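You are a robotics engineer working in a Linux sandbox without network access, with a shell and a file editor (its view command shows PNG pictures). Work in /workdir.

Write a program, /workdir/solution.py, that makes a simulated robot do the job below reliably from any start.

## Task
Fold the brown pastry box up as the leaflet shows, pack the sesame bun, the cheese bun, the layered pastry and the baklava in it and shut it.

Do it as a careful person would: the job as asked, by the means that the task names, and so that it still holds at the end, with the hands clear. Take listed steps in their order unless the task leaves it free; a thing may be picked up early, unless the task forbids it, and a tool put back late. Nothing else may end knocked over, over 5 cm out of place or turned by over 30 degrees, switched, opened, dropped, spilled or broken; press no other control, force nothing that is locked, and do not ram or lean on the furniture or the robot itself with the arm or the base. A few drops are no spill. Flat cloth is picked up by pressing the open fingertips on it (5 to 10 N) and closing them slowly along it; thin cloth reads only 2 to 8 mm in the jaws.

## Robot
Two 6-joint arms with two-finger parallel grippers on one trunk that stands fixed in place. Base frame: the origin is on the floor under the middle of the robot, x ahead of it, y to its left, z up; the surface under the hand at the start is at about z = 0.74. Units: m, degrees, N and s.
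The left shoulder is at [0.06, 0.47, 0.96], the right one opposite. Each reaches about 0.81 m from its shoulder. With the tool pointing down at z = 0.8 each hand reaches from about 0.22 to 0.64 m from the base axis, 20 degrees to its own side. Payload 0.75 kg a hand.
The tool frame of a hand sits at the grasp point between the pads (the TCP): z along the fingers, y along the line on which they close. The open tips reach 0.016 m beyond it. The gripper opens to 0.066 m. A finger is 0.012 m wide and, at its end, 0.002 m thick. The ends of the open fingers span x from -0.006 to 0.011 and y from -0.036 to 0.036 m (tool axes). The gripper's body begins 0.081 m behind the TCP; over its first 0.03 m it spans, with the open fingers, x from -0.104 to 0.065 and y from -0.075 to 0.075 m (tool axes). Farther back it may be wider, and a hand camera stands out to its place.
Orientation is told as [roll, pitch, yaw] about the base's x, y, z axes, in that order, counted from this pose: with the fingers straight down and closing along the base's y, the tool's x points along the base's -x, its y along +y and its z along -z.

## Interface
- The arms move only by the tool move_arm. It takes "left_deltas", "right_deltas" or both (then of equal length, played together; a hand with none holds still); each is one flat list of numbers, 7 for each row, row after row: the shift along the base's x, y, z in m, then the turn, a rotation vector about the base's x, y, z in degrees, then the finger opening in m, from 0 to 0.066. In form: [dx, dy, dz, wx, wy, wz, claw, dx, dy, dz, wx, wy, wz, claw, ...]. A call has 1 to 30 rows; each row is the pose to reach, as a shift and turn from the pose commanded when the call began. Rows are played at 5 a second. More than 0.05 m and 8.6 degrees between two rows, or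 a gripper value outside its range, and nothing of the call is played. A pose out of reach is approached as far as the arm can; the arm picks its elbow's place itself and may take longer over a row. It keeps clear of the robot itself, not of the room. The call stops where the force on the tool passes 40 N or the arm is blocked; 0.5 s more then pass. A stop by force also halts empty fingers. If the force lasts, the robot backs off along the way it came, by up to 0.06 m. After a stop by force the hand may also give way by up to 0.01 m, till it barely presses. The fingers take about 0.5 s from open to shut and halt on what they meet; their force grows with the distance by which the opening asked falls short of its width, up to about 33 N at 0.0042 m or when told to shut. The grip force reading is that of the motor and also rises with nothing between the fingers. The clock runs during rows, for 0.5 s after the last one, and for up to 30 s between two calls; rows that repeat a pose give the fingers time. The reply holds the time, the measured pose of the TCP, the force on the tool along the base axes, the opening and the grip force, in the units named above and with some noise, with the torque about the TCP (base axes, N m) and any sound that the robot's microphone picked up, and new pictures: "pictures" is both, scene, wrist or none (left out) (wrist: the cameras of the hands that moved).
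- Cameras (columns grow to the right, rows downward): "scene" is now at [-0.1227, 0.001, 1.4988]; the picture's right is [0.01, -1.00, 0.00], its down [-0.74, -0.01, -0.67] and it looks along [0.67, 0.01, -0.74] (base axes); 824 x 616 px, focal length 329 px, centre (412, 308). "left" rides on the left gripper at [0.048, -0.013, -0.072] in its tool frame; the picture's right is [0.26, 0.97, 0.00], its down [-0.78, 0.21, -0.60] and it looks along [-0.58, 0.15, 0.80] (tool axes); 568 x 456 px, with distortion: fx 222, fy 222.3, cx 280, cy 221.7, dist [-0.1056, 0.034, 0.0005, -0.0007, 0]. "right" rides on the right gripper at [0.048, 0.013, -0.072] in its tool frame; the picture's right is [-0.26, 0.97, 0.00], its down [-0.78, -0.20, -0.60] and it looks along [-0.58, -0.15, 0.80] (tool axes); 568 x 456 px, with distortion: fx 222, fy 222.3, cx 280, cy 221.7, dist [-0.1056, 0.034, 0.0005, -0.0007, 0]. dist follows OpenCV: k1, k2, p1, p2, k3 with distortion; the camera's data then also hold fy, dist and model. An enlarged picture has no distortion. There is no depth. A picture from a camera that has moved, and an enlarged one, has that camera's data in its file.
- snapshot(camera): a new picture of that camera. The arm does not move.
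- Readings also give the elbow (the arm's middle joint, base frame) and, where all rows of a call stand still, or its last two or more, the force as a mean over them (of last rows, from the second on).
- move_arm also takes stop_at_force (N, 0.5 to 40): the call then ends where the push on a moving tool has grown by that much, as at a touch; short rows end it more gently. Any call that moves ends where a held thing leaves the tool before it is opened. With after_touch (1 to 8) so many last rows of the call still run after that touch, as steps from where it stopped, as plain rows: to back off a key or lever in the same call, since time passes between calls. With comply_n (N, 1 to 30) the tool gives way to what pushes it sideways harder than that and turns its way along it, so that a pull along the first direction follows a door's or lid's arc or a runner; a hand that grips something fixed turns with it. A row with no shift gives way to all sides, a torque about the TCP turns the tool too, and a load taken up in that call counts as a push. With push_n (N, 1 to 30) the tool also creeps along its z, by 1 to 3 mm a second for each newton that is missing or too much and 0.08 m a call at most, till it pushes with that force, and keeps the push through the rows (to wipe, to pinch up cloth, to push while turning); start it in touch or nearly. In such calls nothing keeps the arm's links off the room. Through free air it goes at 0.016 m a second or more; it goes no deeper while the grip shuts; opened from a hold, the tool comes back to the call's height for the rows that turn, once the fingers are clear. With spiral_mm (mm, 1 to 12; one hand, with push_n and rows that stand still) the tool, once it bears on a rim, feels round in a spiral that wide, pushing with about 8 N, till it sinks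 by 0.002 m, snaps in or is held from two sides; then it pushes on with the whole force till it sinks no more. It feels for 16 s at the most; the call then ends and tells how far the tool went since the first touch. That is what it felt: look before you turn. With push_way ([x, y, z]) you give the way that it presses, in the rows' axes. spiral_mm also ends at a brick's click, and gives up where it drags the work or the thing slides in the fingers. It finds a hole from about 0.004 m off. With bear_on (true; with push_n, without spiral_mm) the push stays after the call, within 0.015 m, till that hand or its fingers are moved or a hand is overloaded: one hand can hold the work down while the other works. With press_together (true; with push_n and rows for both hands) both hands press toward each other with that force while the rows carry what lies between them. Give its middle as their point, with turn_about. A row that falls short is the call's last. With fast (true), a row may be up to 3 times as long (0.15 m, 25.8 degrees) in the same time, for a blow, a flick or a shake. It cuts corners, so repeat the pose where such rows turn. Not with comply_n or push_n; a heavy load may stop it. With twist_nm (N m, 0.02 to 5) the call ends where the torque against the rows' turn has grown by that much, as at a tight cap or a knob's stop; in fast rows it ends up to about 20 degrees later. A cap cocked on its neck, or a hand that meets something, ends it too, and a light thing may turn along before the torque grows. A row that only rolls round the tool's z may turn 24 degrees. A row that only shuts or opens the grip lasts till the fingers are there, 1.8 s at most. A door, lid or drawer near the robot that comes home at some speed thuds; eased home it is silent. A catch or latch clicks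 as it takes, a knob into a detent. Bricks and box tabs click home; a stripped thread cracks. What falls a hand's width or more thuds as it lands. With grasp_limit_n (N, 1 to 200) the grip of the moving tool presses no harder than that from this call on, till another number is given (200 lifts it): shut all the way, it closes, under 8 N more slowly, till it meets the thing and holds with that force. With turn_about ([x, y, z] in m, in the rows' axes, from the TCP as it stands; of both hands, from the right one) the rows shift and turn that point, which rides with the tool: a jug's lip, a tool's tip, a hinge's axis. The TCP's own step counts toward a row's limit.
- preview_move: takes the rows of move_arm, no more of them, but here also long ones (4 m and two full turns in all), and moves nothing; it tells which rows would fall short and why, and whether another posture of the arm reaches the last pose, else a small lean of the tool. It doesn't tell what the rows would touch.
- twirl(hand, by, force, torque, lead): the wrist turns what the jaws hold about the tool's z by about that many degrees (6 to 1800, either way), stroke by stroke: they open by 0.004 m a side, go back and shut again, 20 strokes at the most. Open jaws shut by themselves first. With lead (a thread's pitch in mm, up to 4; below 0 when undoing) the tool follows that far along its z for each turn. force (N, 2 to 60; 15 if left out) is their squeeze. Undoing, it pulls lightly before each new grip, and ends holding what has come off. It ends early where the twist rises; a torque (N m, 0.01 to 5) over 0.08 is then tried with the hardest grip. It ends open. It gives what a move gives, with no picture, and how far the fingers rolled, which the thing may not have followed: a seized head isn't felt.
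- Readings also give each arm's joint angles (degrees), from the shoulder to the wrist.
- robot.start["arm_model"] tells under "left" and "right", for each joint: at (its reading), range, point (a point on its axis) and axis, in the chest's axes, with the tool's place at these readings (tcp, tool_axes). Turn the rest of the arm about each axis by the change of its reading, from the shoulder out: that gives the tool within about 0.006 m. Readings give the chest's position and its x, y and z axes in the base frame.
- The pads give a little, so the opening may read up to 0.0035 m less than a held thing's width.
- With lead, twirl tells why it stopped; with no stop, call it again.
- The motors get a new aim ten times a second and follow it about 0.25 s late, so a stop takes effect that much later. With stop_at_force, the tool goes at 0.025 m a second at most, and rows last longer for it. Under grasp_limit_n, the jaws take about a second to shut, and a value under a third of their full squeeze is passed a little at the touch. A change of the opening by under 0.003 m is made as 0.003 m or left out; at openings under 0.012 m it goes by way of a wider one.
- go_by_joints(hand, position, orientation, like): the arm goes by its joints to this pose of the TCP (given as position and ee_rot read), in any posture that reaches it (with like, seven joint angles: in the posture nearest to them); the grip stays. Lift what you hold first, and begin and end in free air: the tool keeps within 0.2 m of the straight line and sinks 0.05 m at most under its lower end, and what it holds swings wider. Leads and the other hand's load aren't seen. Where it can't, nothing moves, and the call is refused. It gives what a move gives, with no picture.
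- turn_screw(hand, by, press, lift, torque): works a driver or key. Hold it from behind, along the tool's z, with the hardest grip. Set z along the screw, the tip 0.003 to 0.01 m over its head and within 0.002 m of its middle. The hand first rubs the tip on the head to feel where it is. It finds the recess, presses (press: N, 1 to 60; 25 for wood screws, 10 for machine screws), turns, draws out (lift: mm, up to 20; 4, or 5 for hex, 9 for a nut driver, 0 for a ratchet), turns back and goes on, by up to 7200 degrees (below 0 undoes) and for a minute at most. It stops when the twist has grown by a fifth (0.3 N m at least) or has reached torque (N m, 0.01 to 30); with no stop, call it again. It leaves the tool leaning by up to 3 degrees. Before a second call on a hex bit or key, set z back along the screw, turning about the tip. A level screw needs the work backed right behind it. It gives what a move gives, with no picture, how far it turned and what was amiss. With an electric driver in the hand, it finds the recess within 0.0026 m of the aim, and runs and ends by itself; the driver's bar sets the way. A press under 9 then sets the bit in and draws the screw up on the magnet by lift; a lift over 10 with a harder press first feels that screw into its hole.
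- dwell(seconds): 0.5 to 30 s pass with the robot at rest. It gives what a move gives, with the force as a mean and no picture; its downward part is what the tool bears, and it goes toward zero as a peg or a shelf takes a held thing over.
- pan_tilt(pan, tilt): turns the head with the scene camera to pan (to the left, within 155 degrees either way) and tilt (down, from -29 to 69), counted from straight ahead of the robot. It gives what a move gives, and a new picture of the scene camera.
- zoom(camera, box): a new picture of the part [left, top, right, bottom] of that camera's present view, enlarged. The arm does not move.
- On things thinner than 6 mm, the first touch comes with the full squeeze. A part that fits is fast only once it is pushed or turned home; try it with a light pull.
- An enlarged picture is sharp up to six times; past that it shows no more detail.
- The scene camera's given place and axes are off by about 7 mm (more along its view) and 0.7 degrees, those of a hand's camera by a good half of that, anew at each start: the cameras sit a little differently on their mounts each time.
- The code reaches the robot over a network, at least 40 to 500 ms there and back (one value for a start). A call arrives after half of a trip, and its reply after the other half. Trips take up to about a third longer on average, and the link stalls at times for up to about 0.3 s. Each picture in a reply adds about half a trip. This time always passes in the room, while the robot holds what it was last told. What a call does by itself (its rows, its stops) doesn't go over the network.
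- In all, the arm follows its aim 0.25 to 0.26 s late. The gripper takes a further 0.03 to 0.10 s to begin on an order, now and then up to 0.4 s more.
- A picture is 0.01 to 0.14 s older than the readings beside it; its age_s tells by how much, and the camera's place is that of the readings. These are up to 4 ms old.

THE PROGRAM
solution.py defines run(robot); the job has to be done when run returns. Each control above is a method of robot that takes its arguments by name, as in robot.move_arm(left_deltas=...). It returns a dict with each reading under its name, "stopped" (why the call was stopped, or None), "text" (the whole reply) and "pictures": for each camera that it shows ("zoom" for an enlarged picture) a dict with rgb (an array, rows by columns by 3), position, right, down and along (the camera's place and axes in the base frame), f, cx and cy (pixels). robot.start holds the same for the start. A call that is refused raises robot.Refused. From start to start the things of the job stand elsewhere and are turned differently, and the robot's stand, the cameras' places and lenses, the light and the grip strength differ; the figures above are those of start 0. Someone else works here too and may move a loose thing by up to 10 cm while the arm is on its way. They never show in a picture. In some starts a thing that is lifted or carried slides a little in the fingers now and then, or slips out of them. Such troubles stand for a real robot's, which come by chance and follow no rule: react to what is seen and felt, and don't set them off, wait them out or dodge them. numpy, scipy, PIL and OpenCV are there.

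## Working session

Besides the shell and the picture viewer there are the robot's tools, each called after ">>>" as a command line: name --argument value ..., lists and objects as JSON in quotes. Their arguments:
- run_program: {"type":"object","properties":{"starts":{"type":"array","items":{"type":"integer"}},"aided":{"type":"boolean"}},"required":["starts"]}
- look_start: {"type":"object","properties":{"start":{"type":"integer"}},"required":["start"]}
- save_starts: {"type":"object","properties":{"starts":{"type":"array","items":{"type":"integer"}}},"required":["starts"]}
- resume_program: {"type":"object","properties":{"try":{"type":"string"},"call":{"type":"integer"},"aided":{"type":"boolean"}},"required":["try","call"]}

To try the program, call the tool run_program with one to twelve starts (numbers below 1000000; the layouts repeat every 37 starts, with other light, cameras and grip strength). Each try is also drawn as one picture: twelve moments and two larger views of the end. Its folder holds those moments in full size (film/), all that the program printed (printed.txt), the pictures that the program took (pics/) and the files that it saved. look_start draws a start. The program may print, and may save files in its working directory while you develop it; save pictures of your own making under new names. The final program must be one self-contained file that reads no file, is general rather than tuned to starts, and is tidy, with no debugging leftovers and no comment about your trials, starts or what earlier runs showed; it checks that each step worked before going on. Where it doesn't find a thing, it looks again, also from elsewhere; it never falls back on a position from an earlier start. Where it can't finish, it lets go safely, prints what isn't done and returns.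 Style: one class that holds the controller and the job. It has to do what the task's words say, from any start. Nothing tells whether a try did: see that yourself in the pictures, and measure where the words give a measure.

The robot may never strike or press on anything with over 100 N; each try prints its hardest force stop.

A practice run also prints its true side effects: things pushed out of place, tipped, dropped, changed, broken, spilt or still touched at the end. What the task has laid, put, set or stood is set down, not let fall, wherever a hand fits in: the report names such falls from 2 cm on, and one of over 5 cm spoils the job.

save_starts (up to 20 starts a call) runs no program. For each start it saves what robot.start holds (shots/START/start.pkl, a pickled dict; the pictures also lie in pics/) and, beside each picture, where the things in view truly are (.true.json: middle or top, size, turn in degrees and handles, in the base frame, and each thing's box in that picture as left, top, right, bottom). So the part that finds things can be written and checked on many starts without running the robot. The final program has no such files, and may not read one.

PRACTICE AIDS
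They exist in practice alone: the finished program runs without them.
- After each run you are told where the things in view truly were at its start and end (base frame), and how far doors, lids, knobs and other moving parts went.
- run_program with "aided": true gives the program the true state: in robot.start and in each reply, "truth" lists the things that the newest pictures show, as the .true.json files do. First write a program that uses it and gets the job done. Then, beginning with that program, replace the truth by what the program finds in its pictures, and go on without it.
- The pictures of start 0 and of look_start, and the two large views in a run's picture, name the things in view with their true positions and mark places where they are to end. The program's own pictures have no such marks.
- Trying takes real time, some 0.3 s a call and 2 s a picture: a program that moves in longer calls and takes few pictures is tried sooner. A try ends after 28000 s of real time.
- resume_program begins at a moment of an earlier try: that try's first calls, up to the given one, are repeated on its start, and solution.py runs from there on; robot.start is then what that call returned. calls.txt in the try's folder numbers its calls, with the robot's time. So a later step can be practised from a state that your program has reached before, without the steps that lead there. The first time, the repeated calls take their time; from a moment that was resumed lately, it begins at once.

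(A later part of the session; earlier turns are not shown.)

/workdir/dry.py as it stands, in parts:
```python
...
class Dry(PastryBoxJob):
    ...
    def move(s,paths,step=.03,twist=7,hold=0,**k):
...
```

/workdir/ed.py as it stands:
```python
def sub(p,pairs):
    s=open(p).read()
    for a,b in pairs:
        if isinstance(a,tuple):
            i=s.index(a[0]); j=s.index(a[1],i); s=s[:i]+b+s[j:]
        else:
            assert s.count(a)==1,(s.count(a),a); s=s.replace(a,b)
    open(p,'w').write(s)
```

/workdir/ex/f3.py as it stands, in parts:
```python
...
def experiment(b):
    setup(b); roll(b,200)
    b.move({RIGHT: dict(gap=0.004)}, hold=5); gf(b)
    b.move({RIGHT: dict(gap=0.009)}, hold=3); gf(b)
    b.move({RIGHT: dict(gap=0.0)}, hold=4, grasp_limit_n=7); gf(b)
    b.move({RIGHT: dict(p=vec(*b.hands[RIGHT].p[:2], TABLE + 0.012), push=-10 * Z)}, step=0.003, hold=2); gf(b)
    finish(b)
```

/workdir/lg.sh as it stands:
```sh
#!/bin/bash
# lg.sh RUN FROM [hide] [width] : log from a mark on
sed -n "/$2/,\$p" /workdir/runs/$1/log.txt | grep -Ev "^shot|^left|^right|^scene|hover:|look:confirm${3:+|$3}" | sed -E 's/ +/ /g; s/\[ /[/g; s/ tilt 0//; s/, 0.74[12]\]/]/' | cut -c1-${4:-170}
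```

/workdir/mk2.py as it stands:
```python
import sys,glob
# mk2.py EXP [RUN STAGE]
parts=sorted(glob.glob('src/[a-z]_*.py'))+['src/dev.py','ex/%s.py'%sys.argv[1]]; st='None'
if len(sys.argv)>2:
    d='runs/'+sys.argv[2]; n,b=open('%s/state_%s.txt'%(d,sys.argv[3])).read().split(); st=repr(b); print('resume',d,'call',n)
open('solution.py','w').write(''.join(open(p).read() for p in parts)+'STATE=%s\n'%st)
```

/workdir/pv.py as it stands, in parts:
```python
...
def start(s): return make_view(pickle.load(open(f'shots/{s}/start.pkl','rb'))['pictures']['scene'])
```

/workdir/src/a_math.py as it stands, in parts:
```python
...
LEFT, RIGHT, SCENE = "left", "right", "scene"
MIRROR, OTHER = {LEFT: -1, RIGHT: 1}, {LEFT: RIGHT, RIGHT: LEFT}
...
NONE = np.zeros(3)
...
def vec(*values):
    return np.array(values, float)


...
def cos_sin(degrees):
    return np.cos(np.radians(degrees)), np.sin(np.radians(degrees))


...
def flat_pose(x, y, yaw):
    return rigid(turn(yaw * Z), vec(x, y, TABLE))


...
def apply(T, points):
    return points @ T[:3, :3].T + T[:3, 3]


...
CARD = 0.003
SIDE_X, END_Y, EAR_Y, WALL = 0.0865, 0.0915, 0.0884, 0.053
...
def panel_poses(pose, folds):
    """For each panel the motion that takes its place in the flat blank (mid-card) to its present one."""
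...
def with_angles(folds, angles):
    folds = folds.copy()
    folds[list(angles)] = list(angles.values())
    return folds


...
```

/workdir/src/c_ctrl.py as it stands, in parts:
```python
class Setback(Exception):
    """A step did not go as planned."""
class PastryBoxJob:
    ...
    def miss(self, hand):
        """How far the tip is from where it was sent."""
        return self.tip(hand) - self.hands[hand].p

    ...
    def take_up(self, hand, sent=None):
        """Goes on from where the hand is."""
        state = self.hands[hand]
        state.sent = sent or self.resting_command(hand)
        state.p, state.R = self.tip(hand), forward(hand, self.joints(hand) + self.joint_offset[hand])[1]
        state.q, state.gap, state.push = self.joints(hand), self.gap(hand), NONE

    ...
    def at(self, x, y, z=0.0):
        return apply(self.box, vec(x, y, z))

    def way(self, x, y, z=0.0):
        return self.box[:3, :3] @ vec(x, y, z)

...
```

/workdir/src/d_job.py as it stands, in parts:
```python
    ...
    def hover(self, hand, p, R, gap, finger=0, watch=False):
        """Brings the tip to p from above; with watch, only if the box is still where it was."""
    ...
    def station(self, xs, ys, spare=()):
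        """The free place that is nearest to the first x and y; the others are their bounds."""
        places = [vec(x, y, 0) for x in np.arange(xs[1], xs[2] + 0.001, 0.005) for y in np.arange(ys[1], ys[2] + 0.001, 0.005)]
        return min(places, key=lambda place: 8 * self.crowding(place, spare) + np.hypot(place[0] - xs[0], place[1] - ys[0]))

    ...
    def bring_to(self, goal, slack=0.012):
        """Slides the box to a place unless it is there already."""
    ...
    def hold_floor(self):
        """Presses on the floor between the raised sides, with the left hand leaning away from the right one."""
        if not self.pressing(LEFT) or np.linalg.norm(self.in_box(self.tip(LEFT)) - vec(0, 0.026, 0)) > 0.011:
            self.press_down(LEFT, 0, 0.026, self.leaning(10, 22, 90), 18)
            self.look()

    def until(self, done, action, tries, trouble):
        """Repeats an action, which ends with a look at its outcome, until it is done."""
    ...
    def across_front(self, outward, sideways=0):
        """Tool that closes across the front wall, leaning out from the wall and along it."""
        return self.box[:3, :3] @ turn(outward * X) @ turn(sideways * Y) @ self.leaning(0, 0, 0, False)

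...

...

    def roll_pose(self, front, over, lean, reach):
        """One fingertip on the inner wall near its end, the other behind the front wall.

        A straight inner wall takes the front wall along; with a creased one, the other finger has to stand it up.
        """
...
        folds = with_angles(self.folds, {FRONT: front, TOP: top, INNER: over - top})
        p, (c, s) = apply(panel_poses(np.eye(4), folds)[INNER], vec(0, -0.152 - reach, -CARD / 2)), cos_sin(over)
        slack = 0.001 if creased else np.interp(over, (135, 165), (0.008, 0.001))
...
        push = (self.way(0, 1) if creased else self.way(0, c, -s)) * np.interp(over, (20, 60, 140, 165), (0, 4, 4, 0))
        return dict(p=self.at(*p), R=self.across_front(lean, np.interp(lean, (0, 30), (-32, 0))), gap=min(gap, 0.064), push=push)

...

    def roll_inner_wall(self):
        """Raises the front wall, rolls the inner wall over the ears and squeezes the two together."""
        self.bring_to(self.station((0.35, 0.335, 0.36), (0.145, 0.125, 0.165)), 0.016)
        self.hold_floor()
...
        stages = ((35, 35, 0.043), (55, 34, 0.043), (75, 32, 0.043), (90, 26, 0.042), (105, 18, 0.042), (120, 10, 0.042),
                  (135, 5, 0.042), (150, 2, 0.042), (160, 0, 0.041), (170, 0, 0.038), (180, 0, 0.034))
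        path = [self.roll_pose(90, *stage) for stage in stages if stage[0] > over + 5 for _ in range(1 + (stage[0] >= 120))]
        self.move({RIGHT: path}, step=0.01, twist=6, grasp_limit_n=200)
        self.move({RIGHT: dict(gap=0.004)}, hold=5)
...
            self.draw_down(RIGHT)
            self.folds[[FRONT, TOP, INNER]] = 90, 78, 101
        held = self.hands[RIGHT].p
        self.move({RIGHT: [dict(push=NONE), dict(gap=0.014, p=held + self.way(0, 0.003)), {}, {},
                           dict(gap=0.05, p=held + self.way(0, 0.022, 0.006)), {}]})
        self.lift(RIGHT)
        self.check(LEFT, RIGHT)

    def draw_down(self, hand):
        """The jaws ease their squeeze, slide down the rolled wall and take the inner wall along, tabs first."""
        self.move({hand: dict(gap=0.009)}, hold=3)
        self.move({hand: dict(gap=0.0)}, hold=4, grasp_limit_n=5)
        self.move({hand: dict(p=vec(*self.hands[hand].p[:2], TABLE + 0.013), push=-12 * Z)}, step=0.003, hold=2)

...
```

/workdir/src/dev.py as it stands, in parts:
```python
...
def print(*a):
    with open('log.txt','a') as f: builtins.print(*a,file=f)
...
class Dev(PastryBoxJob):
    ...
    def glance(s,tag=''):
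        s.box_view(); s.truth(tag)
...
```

```bash
cd /workdir; ./lg.sh 080_start38 . 'press_down' 160
```

```text
 bring_to [350. 145. 0.] from [352.4 148. 0.2]
 > look:hold_floor [203] true [0.359, 0.15] 0.0 est-true [-6.7 -2. ] 0.2 q 0.92 fw=51.5/50 top=51.0/45 in=63.2/72 bw=2/0 lid=-2?/0 S+=90/89 S-=90/88 W-=1?/0 E+f
SETTLE right [-4.3 -0.5 -1. ]
[206] roll_inner_wall:1345 r B [14. -42.8 98.6] err [14. 1.6 25.6] F [-3.5 -16.7 17.5] g 64.2 q [53 44 77 50 30 16]
[207] roll_inner_wall:1349 r B [19.3 -76.4 58.5] err [19.3 6.1 38. ] F [2.9 2.8 14. ] g 12.3 q [69 55 55 -34 59 85]
[208] roll_inner_wall:1350 r B [19.4 -80.1 57.8] err [19.4 2.4 37.3] F [-8.2 -18.8 26.3] g 8.0 q [69 56 53 -34 61 85]
[209] draw_down:1362 r B [19.3 -78.2 58.4] err [19.3 4.3 37.9] F [2. 0.8 13.6] g 10.2 q [69 56 54 -34 59 85]
[210] draw_down:1363 r B [19.9 -76.9 57.7] err [19.9 5.6 37.2] F [-6.5 -17. 24.5] g 11.0 q [70 57 52 -34 61 84]
STOPPED stopped in row 4 (right hand): the force on the tool passed its limit at 42 N (the readings are from after the stop); the commanded pose is now the meas
[211] draw_down:1364 r B [19.4 -77.6 58.2] err [0. 0. 0.] F [-3.4 -4.4 3.8] g 11.4 q [70 57 52 -34 62 85]
Starting over, as the arm was stopped: stopped in row 4 (right hand): the force on the tool passed its limit at 42 N (the readings are from after the stop); the
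[212] let_go:869 r B [2.9 -79.9 83. ] err [0.6 3.5 0.2] F [2.7 7.9 -0.9] g 25.3 q [71 53 54 -34 63 85]
[215] let_go:869 l B [7.5 38.1 36.7] err [4.5 -2.6 4.7] F [3.7 -1.6 -1.5] g 14.1 q [31 27 112 35 42 92]
SETTLE left [5. -2.8 6.4]
 > look:take_stock [218] true [0.365, 0.151] 1.0 est-true [-6. -2.5] 1.0 q 0.94 fw=52.1/52 top=52.2/38 in=63.1/81 bw=1/0 lid=-2/0 S+=90/89 S-=90/88 W-=1/0 E+f=8
 bring_to [350. 145. 0.] from [359. 148.5 1. ]
 > look:hold_floor [223] true [0.365, 0.151] 1.0 est-true [-6. -2.] 1.0 q 0.94 fw=52.1/52 top=52.2/38 in=63.1/81 bw=1/0 lid=-2?/0 S+=90/89 S-=90/88 W-=1?/0 E+f=
[226] roll_inner_wall:1345 r B [16.2 -43.1 98. ] err [16.2 1.3 25. ] F [-2.5 -17.1 18.7] g 63.5 q [52 46 74 49 31 16]
[227] roll_inner_wall:1349 r B [19.8 -76.9 58.5] err [19.8 5.6 38. ] F [2.4 1.4 13.9] g 12.3 q [69 56 54 -34 58 83]
[228] roll_inner_wall:1350 r B [20. -80.8 57.7] err [20. 1.7 37.2] F [-7.4 -16.5 25.5] g 7.8 q [69 57 52 -34 60 83]
[229] draw_down:1362 r B [19.9 -79.3 58. ] err [19.9 3.2 37.5] F [-1. -5.2 16. ] g 9.6 q [69 56 53 -34 59 83]
[230] draw_down:1363 r B [20.2 -77.1 57.8] err [20.2 5.4 37.3] F [-8.6 -18.5 24.2] g 11.5 q [69 57 51 -34 61 82]
STOPPED stopped in row 5 (right hand): the force on the tool passed its limit at 41 N (the readings are from after the stop); the commanded pose is now the meas
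[231] draw_down:1364 r B [20.1 -77.8 58.4] err [0. 0. 0.] F [-3.2 -4.9 4.3] g 11.8 q [69 57 51 -34 61 83]
Starting over, as the arm was stopped: stopped in row 5 (right hand): the force on the tool passed its limit at 41 N (the readings are from after the stop); the
[232] let_go:869 r B [3.9 -80.7 82.8] err [1. 3.1 -0.1] F [3.6 8.9 -0.6] g 26.2 q [70 54 53 -34 62 83]
[235] let_go:869 l B [8.7 37.1 36.8] err [5. -2.1 5. ] F [2.4 -2. -1.9] g 14.1 q [31 28 110 35 42 92]
SETTLE left [3.8 -3.3 6.9]
 > look:take_stock [238] true [0.372, 0.151] 2.0 est-true [-6.4 -1.8] 1.7 q 0.93 fw=52.3/53 top=52.2/32 in=63.1/86 bw=1/0 lid=-2/0 S+=90/89 S-=90/88 W-=1/0 E+f=
 bring_to [350. 145. 0.] from [365.6 149.2 1.7]
[242] grip_wall:1131 l B [83.9 0.7 38.3] err [-2.8 0.8 -1.7] F [0.9 -0.4 5.1] g 1.9 q [39 41 79 -1 59 130]
[243] lead:1143 l B [71.4 -3.2 39.7] err [0.8 3.3 -0.3] F [5.1 -3.7 -3. ] g 1.9 q [40 40 81 -1 58 130]
[244] release_wall:1134 l B [87.2 3.2 39.9] err [0.5 3.3 -0.1] F [3.8 -2. -2.1] g 25.9 q [40 40 81 -1 58 130]
 > look:bring_to [247] true [0.356, 0.148] 0.0 est-true [-6.5 -1.8] 0.3 q 0.93 fw=52.1/53 top=52.1/32 in=63.0/86 bw=1/0 lid=-2/0 S+=90/89 S-=90/88 W-=1/0 E+f=87
 > look:hold_floor [252] true [0.356, 0.148] 0.0 est-true [-6.8 -2. ] 0.3 q 0.93 fw=52.1/53 top=52.1/32 in=63.0/86 bw=1/0 lid=-2?/0 S+=90/89 S-=90/88 W-=1?/0 E+
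SETTLE right [-1.4 0.9 -2.8]
[255] roll_inner_wall:1345 r B [13. -42.6 98.9] err [13. 1.8 25.8] F [-3.6 -15.7 16.3] g 64.0 q [53 44 78 52 29 15]
[256] roll_inner_wall:1349 r B [18.1 -77.8 58.3] err [18.1 4.7 37.8] F [1. -1.6 14.6] g 10.7 q [70 54 57 -35 58 86]
[257] roll_inner_wall:1350 r B [18.5 -80.3 57.8] err [18.5 2.2 37.3] F [-9. -20.1 26. ] g 7.8 q [70 55 56 -35 59 86]
[258] draw_down:1362 r B [18.3 -80.9 58. ] err [18.3 1.6 37.5] F [1.7 -4.4 14.9] g 7.4 q [70 54 57 -35 58 86]
[259] draw_down:1363 r B [18.6 -80.8 57.7] err [18.6 1.7 37.2] F [-8.8 -23.7 27. ] g 7.0 q [70 56 54 -34 61 85]
STOPPED stopped in row 4 (right hand): the force on the tool passed its limit at 47 N (the readings are from after the stop); the commanded pose is now the meas
[260] draw_down:1364 r B [18.8 -81.5 58.1] err [0. 0. 0.] F [-3. -3.6 3.4] g 6.9 q [70 55 55 -35 61 85]
Starting over, as the arm was stopped: stopped in row 4 (right hand): the force on the tool passed its limit at 47 N (the readings are from after the stop); the
[261] let_go:869 r B [1.4 -82.8 82.6] err [-0.2 2.3 -0.1] F [2.3 8.3 -2.4] g 21.1 q [72 52 56 -34 63 85]
[264] let_go:869 l B [11.1 37.8 37.6] err [5.3 -2.8 5.8] F [1.8 -1.9 -3. ] g 14.1 q [32 27 111 35 42 92]
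SETTLE left [4.1 -3.6 7.7]
 > look:take_stock [267] true [0.362, 0.149] 1.0 est-true [-6.9 -2.4] 0.9 q 0.87 fw=52.3/54 top=52.2/28 in=63.2/90 bw=1/0 lid=-2/0 S+=90/89 S-=90/88 W-=1/0 E+f=
 bring_to [350. 145. 0.] from [355.1 146.6 0.9]
 > look:hold_floor [272] true [0.362, 0.149] 1.0 est-true [-6.8 -2.4] 0.9 q 0.93 fw=52.3/54 top=52.2/28 in=63.2/90 bw=1/0 lid=-2?/0 S+=90/89 S-=90/88 W-=1?/0 E+
[275] roll_inner_wall:1345 r B [12.6 -43. 98.6] err [12.6 1.4 25.6] F [-3. -16.1 19.2] g 63.4 q [52 44 77 52 30 14]
[276] roll_inner_wall:1349 r B [17.3 -75.8 58.5] err [17.3 6.7 38. ] F [3.5 2.5 15.2] g 12.2 q [69 55 57 -35 57 85]
[277] roll_inner_wall:1350 r B [17.9 -79.6 57.9] err [17.9 2.9 37.4] F [-8.1 -18.6 25.9] g 7.8 q [69 55 55 -35 59 84]
[278] draw_down:1362 r B [17.4 -77.8 58.3] err [17.4 4.7 37.8] F [1.8 -0.5 15.9] g 10.1 q [69 55 56 -34 58 84]
[279] draw_down:1363 r B [17.8 -76.8 58. ] err [17.8 5.7 37.5] F [-5.8 -14.6 24.9] g 10.7 q [69 56 54 -34 59 84]
STOPPED stopped in row 4 (right hand): the force on the tool passed its limit at 40 N (the readings are from after the stop); the commanded pose is now the meas
[280] draw_down:1364 r B [17.9 -77.2 58.5] err [0. 0. 0.] F [-2.9 -2.7 4.2] g 11.0 q [69 56 54 -34 60 84]
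Starting over, as the arm was stopped: stopped in row 4 (right hand): the force on the tool passed its limit at 40 N (the readings are from after the stop); the
[281] let_go:869 r B [-0.8 -80.3 82.6] err [-1.5 2.7 -0.4] F [2.2 5.8 -1. ] g 25.0 q [71 52 56 -34 61 84]
[284] let_go:869 l B [9. 37.5 37.3] err [4.2 -3.5 5.2] F [2.5 -1.5 -2.2] g 14.4 q [31 28 111 35 42 93]
SETTLE left [4.4 -3.6 6.8]
 > look:take_stock [287] true [0.368, 0.15] 2.0 est-true [-6.9 -2.2] 1.6 q 0.87 fw=52.3/54 top=52.2/26 in=63.1/91 bw=1/0 lid=-2/0 S+=90/89 S-=90/88 W-=1/0 E+f=8
 bring_to [350. 145. 0.] from [361.1 147.8 1.6]
 > look:hold_floor [292] true [0.368, 0.15] 2.0 est-true [-6.5 -2.2] 1.6 q 0.91 fw=52.3/54 top=52.2/26 in=63.1/91 bw=1/0 lid=-2?/0 S+=90/89 S-=90/88 W-=1?/0 E+f
SETTLE right [-2.7 -0.4 -2.5]
[295] roll_inner_wall:1345 r B [15.2 -42.6 97.9] err [15.2 1.8 24.9] F [-4. -15.9 16.9] g 63.5 q [52 46 73 49 32 16]
[296] roll_inner_wall:1349 r B [19.6 -76.5 58.4] err [19.6 6. 37.9] F [3.3 2.1 13.6] g 12.3 q [68 56 54 -35 58 83]
[297] roll_inner_wall:1350 r B [19.7 -80.2 57.8] err [19.7 2.3 37.3] F [-8.8 -18. 25.9] g 8.0 q [68 57 52 -34 60 82]
[298] draw_down:1362 r B [19.7 -80.8 58. ] err [19.7 1.7 37.5] F [-0.3 -5.7 15.5] g 7.5 q [68 56 53 -34 59 82]
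[299] draw_down:1363 r B [20.2 -76.6 57.8] err [20.2 5.9 37.3] F [-8.2 -18. 24.7] g 11.4 q [68 58 51 -34 61 81]
STOPPED stopped in row 4 (right hand): the force on the tool passed its limit at 42 N (the readings are from after the stop); the commanded pose is now the meas
[300] draw_down:1364 r B [20.2 -76.6 58.4] err [0. 0. 0.] F [-2.5 -4.3 4.9] g 12.3 q [69 57 51 -34 61 82]
Starting over, as the arm was stopped: stopped in row 4 (right hand): the force on the tool passed its limit at 42 N (the readings are from after the stop); the
[301] let_go:869 r B [3.7 -80.3 82.8] err [0.8 2.4 -0.1] F [2.9 8.1 -1.7] g 26.6 q [70 54 53 -34 62 82]
SETTLE right [0.5 3.4 -0.2]
[304] let_go:869 l B [8. 38.8 37.9] err [4.9 -2.4 6.1] F [2.5 -1.5 -1.8] g 14.1 q [31 28 110 34 43 93]
SETTLE left [3.3 -4.2 6.4]
 > look:take_stock [307] true [0.374, 0.151] 2.0 est-true [-6.6 -2.5] 2.3 q 0.90 fw=52.4/54 top=52.2/25 in=62.1/90 bw=1/0 lid=-2/0 S+=90/89 S-=90/88 W-=1/0 E+f=
 bring_to [350. 145. 0.] from [367.4 148.5 2.3]
[311] grip_wall:1131 l B [85.2 1.3 39. ] err [-1.5 1.5 -1. ] F [-2.7 2.3 1. ] g 1.9 q [39 42 78 -1 60 130]
[312] lead:1143 l B [68.9 -5. 39.6] err [-0. 1.5 -0.4] F [3.4 -3.9 -1.4] g 1.9 q [41 40 81 -1 58 130]
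[313] release_wall:1134 l B [86.7 1.6 39.8] err [-0.1 1.8 -0.2] F [3.6 -2.1 -2.6] g 25.9 q [41 40 81 -1 58 130]
 > look:bring_to [316] true [0.355, 0.148] 0.0 est-true [-7.1 -2.6] -0.1 q 0.88 fw=52.1/54 top=52.1/25 in=62.1/90 bw=1/0 lid=-2/0 S+=90/89 S-=90/88 W-=1/0 E+f=8
 > look:hold_floor [321] true [0.355, 0.148] 0.0 est-true [-7.2 -3. ] -0.2 q 0.91 fw=52.1/54 top=52.1/25 in=62.1/90 bw=1/0 lid=-2?/0 S+=90/89 S-=90/88 W-=1?/0 E
SETTLE right [-1.5 -3. -0.9]
[324] roll_inner_wall:1345 r B [13.1 -41.9 98.5] err [13.1 2.5 25.4] F [-3.2 -15.9 18.4] g 63.8 q [53 43 79 51 28 16]
STOPPED stopped in row 20 (right hand): the held thing left the tool; the commanded pose is now the measured one []
[326] roll_inner_wall:1349 r B [18.4 -76.2 58.5] err [18.4 6.3 38. ] F [2. -3.6 15. ] g 12.0 q [70 54 57 -35 58 87]
[327] roll_inner_wall:1350 r B [18.9 -79.5 57.8] err [18.9 3. 37.3] F [-8.1 -21.7 27.3] g 7.8 q [70 55 55 -35 60 86]
[328] draw_down:1362 r B [18.7 -78.3 58.1] err [18.7 4.2 37.6] F [1. -2.9 16.8] g 9.3 q [70 54 57 -35 59 86]
[329] draw_down:1363 r B [19.1 -74.4 57.8] err [19.1 8.1 37.3] F [-7.4 -17.4 27.7] g 12.5 q [70 56 54 -34 61 85]
STOPPED stopped in row 4 (right hand): the force on the tool passed its limit at 46 N (the readings are from after the stop); the commanded pose is now the meas
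[330] draw_down:1364 r B [19.2 -74.6 58.4] err [0. 0. 0.] F [-2.8 -4.5 5.6] g 13.0 q [70 56 54 -35 61 86]
Starting over, as the arm was stopped: stopped in row 4 (right hand): the force on the tool passed its limit at 46 N (the readings are from after the stop); the
[331] let_go:869 r B [2. -78.4 83.2] err [0.1 3. 0.4] F [2.5 8.2 -1.2] g 27.4 q [72 52 56 -34 63 86]
[334] let_go:869 l B [10.6 38.6 38.2] err [5.2 -2.6 6.2] F [2.8 -2.2 -2.5] g 14.7 q [32 27 112 35 42 92]
SETTLE left [3.9 -3.9 7.2]
 > look:take_stock [337] true [0.361, 0.149] 1.0 est-true [-7.4 -2.5] 0.5 q 0.87 fw=52.4/54 top=52.2/24 in=61.7/91 bw=1/0 lid=-2/0 S+=89/89 S-=89/88 W-=1/0 E+f=
 bring_to [350. 145. 0.] from [353.6 146.5 0.5]
 > look:hold_floor [342] true [0.361, 0.149] 1.0 est-true [-7.3 -2.6] 0.5 q 0.93 fw=52.4/54 top=52.2/24 in=61.7/91 bw=1/0 lid=-2?/0 S+=89/89 S-=89/88 W-=1?/0 E+
[345] roll_inner_wall:1345 r B [13.2 -42.2 98.3] err [13.2 2.2 25.3] F [-4.5 -16. 17.9] g 63.7 q [53 44 77 50 30 15]
[346] roll_inner_wall:1349 r B [18.3 -75.8 58.4] err [18.3 6.7 37.9] F [3.2 1. 15.5] g 12.5 q [69 55 56 -35 58 85]
[347] roll_inner_wall:1350 r B [18.5 -79.8 57.7] err [18.5 2.7 37.2] F [-7.8 -21.8 25.9] g 7.8 q [69 56 54 -34 60 84]
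[348] draw_down:1362 r B [18.4 -77. 58.2] err [18.4 5.5 37.7] F [0.2 -3.3 15.9] g 10.6 q [69 55 55 -34 58 84]
[349] draw_down:1363 r B [18.8 -74.9 57.8] err [18.8 7.6 37.3] F [-8. -19.7 26.4] g 12.6 q [69 56 53 -34 60 84]
STOPPED stopped in row 4 (right hand): the force on the tool passed its limit at 42 N (the readings are from after the stop); the commanded pose is now the meas
[350] draw_down:1364 r B [19.1 -75.8 58.4] err [0. 0. 0.] F [-2.7 -4.3 4.9] g 12.3 q [69 56 53 -34 61 84]
Starting over, as the arm was stopped: stopped in row 4 (right hand): the force on the tool passed its limit at 42 N (the readings are from after the stop); the
[351] let_go:869 r B [1.3 -78.1 83. ] err [-0.5 4.1 0.1] F [2.7 8. -1.3] g 26.4 q [71 53 55 -34 62 84]
[354] let_go:869 l B [10.8 38.8 37.6] err [5.3 -2.2 5.4] F [2.7 -1.8 -2.7] g 14.1 q [31 27 111 35 42 91]
SETTLE left [3.5 -2.6 7.1]
 > look:take_stock [357] true [0.367, 0.15] 1.0 est-true [-7.1 -2.5] 1.3 q 0.89 fw=52.3/54 top=52.2/25 in=62.0/91 bw=1/0 lid=-2/0 S+=89/89 S-=89/88 W-=1/0 E+f=8
 bring_to [350. 145. 0.] from [359.9 147.5 1.3]
 > look:hold_floor [362] true [0.367, 0.15] 1.0 est-true [-7.1 -2.4] 1.3 q 0.91 fw=52.3/54 top=52.2/25 in=62.0/91 bw=1/0 lid=-2?/0 S+=89/89 S-=89/88 W-=1?/0 E+f
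[365] roll_inner_wall:1345 r B [13. -42.8 98.3] err [13. 1.6 25.3] F [-4.4 -15.4 16.8] g 63.5 q [52 45 75 50 32 15]
STOPPED stopped in row 20 (right hand): the held thing left the tool; the commanded pose is now the measured one []
[367] roll_inner_wall:1349 r B [17.9 -77.1 58.5] err [17.9 5.4 38. ] F [1.4 -4.2 13.3] g 10.9 q [69 55 55 -34 57 84]
[368] roll_inner_wall:1350 r B [18.5 -79.4 57.9] err [18.5 3.1 37.4] F [-8.7 -20.7 24.9] g 7.7 q [69 56 53 -34 59 83]
[369] draw_down:1362 r B [18.3 -78.2 58.1] err [18.3 4.3 37.6] F [0.2 -3.5 16.5] g 9.1 q [69 56 55 -34 58 83]
[370] draw_down:1363 r B [18.5 -75. 58.1] err [18.5 7.5 37.6] F [-4.6 -9.2 26.2] g 11.8 q [69 57 51 -34 60 82]
STOPPED stopped in row 4 (right hand): the force on the tool passed its limit at 40 N (the readings are from after the stop); the commanded pose is now the meas
[371] draw_down:1364 r B [18.8 -76. 58.5] err [0. 0. 0.] F [-3.6 -3.1 5.5] g 11.5 q [69 57 52 -34 60 83]
Starting over, as the arm was stopped: stopped in row 4 (right hand): the force on the tool passed its limit at 40 N (the readings are from after the stop); the
[372] let_go:869 r B [2.2 -79.7 82.9] err [0.7 2.2 -0.1] F [3.5 8.3 -1.7] g 25.8 q [70 53 54 -34 62 83]
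[375] let_go:869 l B [9.3 36.8 37.6] err [5. -2.6 5.7] F [2.8 -1.7 -2.3] g 14.1 q [31 28 110 35 42 92]
SETTLE left [3.3 -3.6 6.8]
 > look:take_stock [378] true [0.373, 0.152] 2.0 est-true [-7. -2.4] 2.2 q 0.90 fw=52.4/55 top=52.2/24 in=63.1/92 bw=1/0 lid=-2/0 S+=89/89 S-=89/88 W-=1/0 E+f=8
 bring_to [350. 145. 0.] from [366. 149.6 2.2]
[382] grip_wall:1131 l B [84.1 1.8 38. ] err [-2.2 2.1 -2. ] F [-1.7 1.1 0.7] g 1.9 q [39 41 79 -1 59 130]
[383] lead:1143 l B [69. -7. 39.6] err [-0.3 1. -0.4] F [4.1 -3.6 -1.8] g 1.9 q [41 40 81 -1 58 130]
[384] release_wall:1134 l B [85.7 0.9 39.7] err [-0.5 1.3 -0.3] F [4.1 -4.2 -0.7] g 25.9 q [41 40 81 -1 58 130]
 > look:bring_to [387] true [0.354, 0.146] 0.0 est-true [-6.9 -1.9] -0.4 q 0.90 fw=52.1/55 top=52.1/24 in=63.1/92 bw=2/0 lid=-2/0 S+=90/89 S-=89/88 W-=1/0 E+f=8
 > look:hold_floor [392] true [0.354, 0.146] 0.0 est-true [-7. -2.3] -0.4 q 0.94 fw=52.1/55 top=52.1/24 in=63.1/92 bw=2/0 lid=-2?/0 S+=90/89 S-=89/88 W-=1?/0 E+
[395] roll_inner_wall:1345 r B [16. -42.1 98.6] err [16. 2.3 25.6] F [-1.7 -14.9 18.5] g 63.7 q [53 43 79 52 28 14]
[396] roll_inner_wall:1349 r B [19.1 -75.5 58.2] err [19.1 7. 37.7] F [3.1 1.1 16.1] g 12.5 q [70 54 58 -35 58 87]
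[397] roll_inner_wall:1350 r B [19.5 -79.5 58. ] err [19.5 3. 37.5] F [-6.6 -19.1 26.8] g 8.0 q [70 55 56 -35 60 87]
[398] draw_down:1362 r B [19.2 -77.4 58.2] err [19.2 5.1 37.7] F [1.9 -0.6 15. ] g 10.2 q [70 54 57 -35 58 87]
[399] draw_down:1363 r B [19.5 -75.1 57.7] err [19.5 7.4 37.2] F [-7.9 -21. 26.9] g 12.2 q [70 55 55 -35 61 86]
STOPPED stopped in row 4 (right hand): the force on the tool passed its limit at 42 N (the readings are from after the stop); the commanded pose is now the meas
[400] draw_down:1364 r B [19.8 -75.6 58.4] err [0. 0. 0.] F [-2.3 -2.6 5. ] g 12.2 q [70 55 55 -35 61 86]
Starting over, as the arm was stopped: stopped in row 4 (right hand): the force on the tool passed its limit at 42 N (the readings are from after the stop); the
[401] let_go:869 r B [2.9 -79. 82.7] err [0.4 3.1 -0.1] F [1.7 7.9 -1.9] g 26.6 q [72 52 56 -35 63 86]
SETTLE right [0.2 3.5 0.1]
[404] let_go:869 l B [7.9 38.6 36.6] err [4.5 -2.5 4.6] F [3. -0.8 -3.5] g 14.2 q [32 27 112 35 42 92]
SETTLE left [3.6 -3.2 6.8]
 > look:take_stock [407] true [0.36, 0.147] 0.0 est-true [-6.9 -2.2] 0.2 q 0.89 fw=52.3/55 top=52.2/21 in=62.0/94 bw=1/0 lid=-2/0 S+=89/89 S-=89/88 W-=1/0 E+f=8
 bring_to [350. 145. 0.] from [353.1 144.8 0.2]
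 > look:hold_floor [412] true [0.36, 0.147] 0.0 est-true [-6.8 -2.3] 0.2 q 0.92 fw=52.3/55 top=52.2/21 in=62.0/94 bw=1/0 lid=-2?/0 S+=89/89 S-=89/88 W-=1?/0 E+f
SETTLE right [-2.3 -2.7 -0.9]
[415] roll_inner_wall:1345 r B [15.7 -42.3 98.6] err [15.7 2.1 25.5] F [-4.5 -17.5 17.7] g 64.0 q [52 44 77 50 29 16]
[416] roll_inner_wall:1349 r B [21.1 -76.7 58.3] err [21.1 5.8 37.8] F [3.4 2.6 14.5] g 12.2 q [69 55 56 -35 58 86]
[417] roll_inner_wall:1350 r B [21.4 -80.1 57.9] err [21.4 2.4 37.4] F [-8.8 -22.5 27. ] g 8.2 q [69 56 55 -35 60 85]
[418] draw_down:1362 r B [21.3 -79. 58.2] err [21.3 3.5 37.7] F [-0.5 -5.2 17.4] g 9.4 q [69 55 56 -35 58 86]
[419] draw_down:1363 r B [22. -76.7 57.9] err [22. 5.8 37.4] F [-7.7 -17.6 25.4] g 11.5 q [69 56 54 -35 60 85]
STOPPED stopped in row 4 (right hand): the force on the tool passed its limit at 42 N (the readings are from after the stop); the commanded pose is now the meas
[420] draw_down:1364 r B [21.6 -77.3 58.7] err [0. 0. 0.] F [-2.1 -3.5 4.1] g 11.7 q [69 56 54 -35 60 85]
Starting over, as the arm was stopped: stopped in row 4 (right hand): the force on the tool passed its limit at 42 N (the readings are from after the stop); the
[421] let_go:869 r B [5. -80.4 82.6] err [0.7 3. -0.6] F [2.3 8.4 -1.2] g 25.8 q [71 53 56 -34 62 85]
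[424] let_go:869 l B [9.1 36.6 37.9] err [4.6 -2.9 5.9] F [2.7 -1.8 -1.7] g 14.1 q [32 28 111 35 42 92]
SETTLE left [3. -3. 7.1]
 > look:take_stock [427] true [0.367, 0.147] 1.0 est-true [-7.2 -1.9] 0.8 q 0.90 fw=52.3/55 top=52.2/22 in=63.1/94 bw=1/0 lid=-2/0 S+=89/89 S-=89/88 W-=1/0 E+f=
Traceback (most recent call last):
 File "solution.py", line 1778, in run
 try: experiment(b)
 ~~~~~~~~~~^^^
 File "solution.py", line 1788, in experiment
 b.build_front_wall(); b.glance('end')
 ~~~~~~~~~~~~~~~~~~^^
 File "solution.py", line 1390, in build_front_wall
 self.until(lambda: self.locked, self.work_on_front_wall, 10, "the front wall does not lock")
 ~~~~~~~~~~^^^^^^^^^^^^^^^^^^^^^^^^^^^^^^^^^^^^^^^^^^^^^^^^^^^^^^^^^^^^^^^^^^^^^^^^^^^^^^^^^^
 File "solution.py", line 1179, in until
 raise Setback(trouble)
<run_path>.Setback: the front wall does not lock
```

```bash
cd /workdir; python3 - <<'E'
from ed import sub
sub('src/d_job.py',[
(("    def roll_pose(self","        stages = ((35, 35"),
'''    def inner_wall_is_creased(self):
        return self.folds[TOP] + self.folds[INNER] > 65

    def roll_pose(self, front, over, lean, reach):
        """One fingertip on the inner wall near its end, the other behind the front wall.

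        A straight inner wall takes the front wall along; with a creased one, the other finger has to stand it up.
        """
        top, creased = min(0.8 * over, 90), self.inner_wall_is_creased()
        folds = with_angles(self.folds, {FRONT: front, TOP: top, INNER: over - top})
        p, (c, s) = apply(panel_poses(np.eye(4), folds)[INNER], vec(0, -0.152 - reach, -CARD / 2)), cos_sin(over)
        slack = 0.001 if creased else np.interp(over, (135, 165), (0.008, 0.001))
        gap = (p[1] + END_Y + CARD / 2 + slack) / cos_sin(lean)[0] if front > 88 and over > 80 else 1.6 * (p[2] - 0.012)
        push = (self.way(0, 1) if creased else self.way(0, c, -s)) * np.interp(over, (20, 60, 140, 165), (0, 4, 4, 0))
        return dict(p=self.at(*p), R=self.across_front(lean, np.interp(lean, (0, 30), (-32, 0))), gap=min(gap, 0.064), push=push)

    def stand_front_wall_up(self):
        """Gives the angle by which the inner wall is rolled over afterwards."""
        front, creased = self.folds[FRONT] - np.interp(self.folds[FRONT], (20, 55), (12, 0)), self.inner_wall_is_creased()
        fronts = np.r_[np.arange(front, 84, 8), 88]
        overs = 160 - fronts if creased else np.full(len(fronts), max(self.folds[TOP] + self.folds[INNER] - 12, 12))
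        start, *path = (self.roll_pose(*angles, *((40, 0.045) if creased else (35, 0.042))) for angles in zip(fronts, overs))
        self.hover(RIGHT, start["p"] + self.way(0, -1, 0.2) * 0.018, start["R"], start["gap"], 1)
        self.move({RIGHT: path}, step=0.015)
        if self.miss(RIGHT)[2] > 0.012:
            raise Setback("a fingertip has caught on the front wall")
        return overs[-1]

    def roll_inner_wall(self):
        """Raises the front wall, rolls the inner wall over the ears and squeezes the two together."""
        self.bring_to(self.station((0.35, 0.335, 0.36), (0.145, 0.125, 0.165)), 0.016)
        self.hold_floor()
        over = self.stand_front_wall_up()
'''),
("        if self.gap(RIGHT) < 0.012:\n            self.draw_down(RIGHT)","        if self.gap(RIGHT) < 0.012 and self.miss(RIGHT)[2] < 0.01:\n            self.draw_down(RIGHT)"),
])
E
cat > ex/g1.py <<'E'
def experiment(b):
    b.n=198; b.box=flat_pose(.3524,.148,.2); b.folds[[FRONT,TOP,INNER]]=50,45,72
    for h in MIRROR:
        b.hands[h].finger=0; b.hands[h].push=NONE; b.take_up(h)
    b.until(lambda: b.locked, b.work_on_front_wall, 2, 'x'); b.glance('end')
E
python3 mk2.py g1 076_start38 s3
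```

```text
resume runs/076_start38 call 153
```

>>> resume_program --try "076_start38" --call 198 --aided true

```text
start 38: the program ran to its end; ended at 560 s after 28 calls; force stops 0; side effects: none; picture: runs/081_start38/film.png
truly, at the start (base frame, m): brown pastry box middle [0.452, 0.129, 0.741], turned -12.0 degrees; sesame bun middle [0.425, -0.237, 0.759], turned -153.0 degrees; brown pastry box inside top [0.452, 0.131, 0.743], turned -12.0 degrees; cheese bun middle [0.399, -0.367, 0.759], turned -153.0 degrees; layered pastry middle [0.352, -0.274, 0.757], turned -153.0 degrees; baklava middle [0.472, -0.33, 0.756], turned -153.0 degrees; pastry pan middle [0.412, -0.302, 0.744], turned -153.0 degrees; brown pastry box left front ear middle [0.317, 0.038, 0.741], turned to -0.0 degrees (shut 90.0, open 0.0); brown pastry box wall top middle [0.421, -0.016, 0.741], turned to -0.0 degrees (shut 90.0, open 0.0); brown pastry box front wall middle [0.427, 0.013, 0.741], turned to -0.0 degrees (shut 90.0, open 0.0); brown pastry box inner wall middle [0.415, -0.045, 0.741], turned to -0.0 degrees (shut 90.0, open 0.0); brown pastry box left side middle [0.341, 0.153, 0.741], turned to 0.0 degrees (shut 90.0, open 0.0); brown pastry box right front ear middle [0.538, -0.01, 0.741], turned to -0.0 degrees (shut 90.0, open 0.0); brown pastry box left back ear middle [0.366, 0.268, 0.741], turned to 0.0 degrees (shut 90.0, open 0.0); brown pastry box right side middle [0.563, 0.105, 0.741], turned to 0.0 degrees (shut 90.0, open 0.0); brown pastry box back wall middle [0.477, 0.245, 0.741], turned to -0.0 degrees (shut 90.0, open 0.0)
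truly, at the end (base frame, m): brown pastry box middle [0.359, 0.15, 0.741], turned 0.0 degrees; sesame bun middle [0.425, -0.237, 0.759], turned -153.0 degrees; brown pastry box inside top [0.359, 0.151, 0.743], turned 0.0 degrees; cheese bun middle [0.399, -0.367, 0.759], turned -153.0 degrees; layered pastry middle [0.352, -0.274, 0.757], turned -153.0 degrees; baklava middle [0.472, -0.33, 0.756], turned -153.0 degrees; brown pastry box lid flap middle [0.358, 0.489, 0.742], turned to 0.0 degrees (shut 90.0, open 0.0); brown pastry box left lid wing middle [0.256, 0.384, 0.743], turned to 1.2 degrees (shut 90.0, open 0.0); brown pastry box lid middle [0.359, 0.381, 0.742], turned to -1.7 degrees (shut 90.0, open 0.0); brown pastry box right lid wing middle [0.461, 0.385, 0.742], turned to 0.1 degrees (shut 90.0, open 0.0); pastry pan middle [0.412, -0.302, 0.744], turned -153.0 degrees; brown pastry box left back ear middle [0.302, 0.239, 0.768], turned to 88.0 degrees (shut 90.0, open 0.0); brown pastry box back wall middle [0.359, 0.268, 0.742], turned to 1.4 degrees (shut 90.0, open 0.0); brown pastry box right back ear middle [0.416, 0.239, 0.768], turned to 87.6 degrees (shut 90.0, open 0.0)
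truly, parts that move: brown pastry box left front ear turns from 90 (shut) to 0 (open) degrees: -0 at the start, -0 to 90 on the way, 89.6 at the end; brown pastry box wall top turns from 90 (shut) to 0 (open) degrees: -0 at the start, -0 to 95 on the way, 93.8 at the end; brown pastry box front wall turns from 90 (shut) to 0 (open) degrees: -0 at the start, -0 to 90.5 on the way, 89.5 at the end; brown pastry box inner wall turns from 90 (shut) to 0 (open) degrees: -0 at the start, -0 to 110.3 on the way, 85.5 at the end; brown pastry box left side turns from 90 (shut) to 0 (open) degrees: 0 at the start, 0 to 90 on the way, 89.8 at the end; brown pastry box right front ear turns from 90 (shut) to 0 (open) degrees: -0 at the start, -0 to -0 on the way, -0 at the end; brown pastry box left back ear turns from 90 (shut) to 0 (open) degrees: 0 at the start, 0 to 88.1 on the way, 88 at the end; brown pastry box right side turns from 90 (shut) to 0 (open) degrees: 0 at the start, 0 to 90 on the way, 89.8 at the end
```

```bash
cd /workdir; ./lg.sh 081_start38 . 'press_down|let_go|SETTLE' 130 | head -24
```

```text
 bring_to [350. 145. 0.] from [352.4 148. 0.2]
 > look:hold_floor [203] true [0.359, 0.15] 0.0 est-true [-6.4 -1.7] 0.2 q 0.93 fw=51.5/50 top=51.0/45 in=63.2/72 bw=2/0 lid=-2/0 
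[206] stand_front_wall_up:1346 r B [-3.5 -43.6 77.3] err [-3.5 1.8 1.8] F [-5. -12.4 3.5] g 65.0 q [54 46 78 50 30 16]
STOPPED stopped in row 11 (right hand): the held thing left the tool; the commanded pose is now the measured one []
[208] roll_inner_wall:1359 r B [-1.3 -78.8 19.8] err [-1.3 3.7 -0.7] F [3.9 12.4 -4.1] g 12.0 q [71 58 56 -33 57 86]
[209] roll_inner_wall:1360 r B [-1.1 -82. 19.7] err [-1.1 0.5 -0.8] F [-4.3 -11.8 3.5] g 8.3 q [71 59 55 -32 59 85]
[210] draw_down:1372 r B [-1.4 -81.1 20.7] err [-1.4 1.4 0.2] F [2.6 7.1 -0.3] g 10.1 q [71 58 56 -33 58 85]
[211] draw_down:1373 r B [-1.1 -80.9 20.6] err [-1.1 1.6 0.1] F [-5.3 -14.1 4.9] g 10.2 q [71 59 54 -32 60 85]
[212] draw_down:1374 r B [-1. -81.8 6.8] err [-1. 0.7 -6.2] F [-3.1 -9.1 11.3] g 8.5 q [71 61 53 -32 59 85]
[213] roll_inner_wall:1365 r B [-1.5 -61.4 17.4] err [-1.5 -0.9 -1.6] F [-0.1 0. -1.6] g 49.4 q [71 59 55 -32 58 85]
 > look:check [217] true [0.36, 0.152] 0.0 est-true [-6.6 -1.6] 0.3 q 0.83 fw=89.7/88 top=75.1/91 in=103.9/98 bw=1/0 lid=-2/0 S+=9
SOUND ['heard: click, click']
[222] seat_tabs:1380 r B [-4. -80.6 56.2] err [-3.9 1.2 -2.3] F [3.1 6.7 29.8] g 59.2 q [55 46 73 30 38 126]
 > look:check [225] true [0.359, 0.15] 0.0 est-true [-6.1 -2. ] 0.3 q 0.89 fw=89.5/88 top=93.8/67 in=85.5/119 bw=1/0 lid=-2/0 S+=9
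 > end [226] true [0.359, 0.15] 0.0 est-true [-6.1 -2. ] 0.3 fw=89.5?/88 top=93.8?/67 in=85.5?/119 bw=1/0 lid=-2/0 S+=90?/89 S-=90
```

```bash
cd /workdir; tail -1 runs/081_start38/log.txt | cut -c1-300; python3 - <<'E'
from ed import sub
sub('src/d_job.py',[("hold=4, grasp_limit_n=5)\n        self.move({hand: dict(p=vec","hold=4, grasp_limit_n=7)\n        self.move({hand: dict(p=vec")])
E
cat > sm.py <<'E'
import sys,glob,re
for d in sorted(glob.glob('runs/%s_*'%sys.argv[1])):
    try: L=open(d+'/log.txt').read().split('\n')
    except Exception: print(d,'no log'); continue
    out=[]; checks=0
    for l in L:
        m=re.match(r'===== (\w+) call (\d+) t ([\d.]+)',l)
        if m: out.append('(%d) %s@%s'%(checks,m[1],m[2])); checks=0
        elif 'look:check' in l: checks+=1
        elif l.startswith('Starting over'): out.append('\n    !'+l[18:110]+'\n   ')
        elif l.startswith(('FAILED','DONE','Traceback')): out.append('\n  '+l[:150])
        elif l.startswith('SOUND'): out.append(l[15:-2])
    print(d[5:],' '.join(out))
    e=[l for l in L if '> end' in l]
    if e: print('  ',re.sub(r'/-?\d+','',re.sub(' +',' ',e[-1]))[:230])
E
python3 sm.py 076 | head -20; python3 mk2.py full
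```

```text
  > end [226] true [0.359, 0.15, 0.741] 0.0 tilt 0 est-true [-6.1 -2. ] 0.3  fw=89.5?/88 top=93.8?/67 in=85.5?/119 bw=1/0 lid=-2/0 S+=90?/89 S-=90?/88 W-=1/0 E+f=86?/86 E+b=88/88 E-f=90?/85 E-b=88/88
076_start38 (0) s0@0 (0) s1@19 (3) s2@112 (4) s3@153 
  FAILED building the front wall the inner wall does not stay rolled over
    > end [244] true [0.354, 0.144, 0.741] -1.0 tilt 0 est-true [-6.1 -2. ] -0.5 fw=51.3? top=34.1? in=59.6? bw=2 lid=-2 S+=90? S-=90? W-=1 E+f=88? E+b=88 E-f=88? E-b=88
076_start50 (0) s0@0 (0) s1@19 (3) s2@119 (4) s3@160 click, click (3) s4@213 (3) s5@244 (4) s6@278 (1) s7@289 (5) s8@373 (1) end@392 
  DONE t 1125.4
    > end [393] true [0.344, 0.106, 0.741] -1.0 tilt 0 est-true [-0. -1.7] -0.9 fw=89.5? top=91.0? in=88.3? bw=88 lid=92? flap=87? S+=90? S-=90? W+=90? W-=90? E+f=90? E+b=90 E-f=90? E-b=90
076_start53 (0) s0@0 (0) s1@19 (3) s2@110 (4) s3@160 
  FAILED building the front wall the inner wall does not stay rolled over
    > end [251] true [0.359, 0.145, 0.741] -1.0 tilt 0 est-true [0.1 1.5] -0.5 fw=51.3? top=34.5? in=58.7? bw=2 lid=-2 S+=90? S-=90? W-=1 E+f=87? E+b=87 E-f=87? E-b=88
076_start56 (0) s0@0 (0) s1@19 (3) s2@121 (4) s3@162 
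  FAILED building the front wall the inner wall does not stay rolled over
    > end [259] true [0.357, 0.148, 0.741] 1.0 tilt 0 est-true [ 3.3 -1. ] 1.3 fw=89.6? top=78.7? in=100.4? bw=1 lid=-2 S+=90? S-=90? W-=1 E+f=90? E+b=88 E-f=90? E-b=87
```

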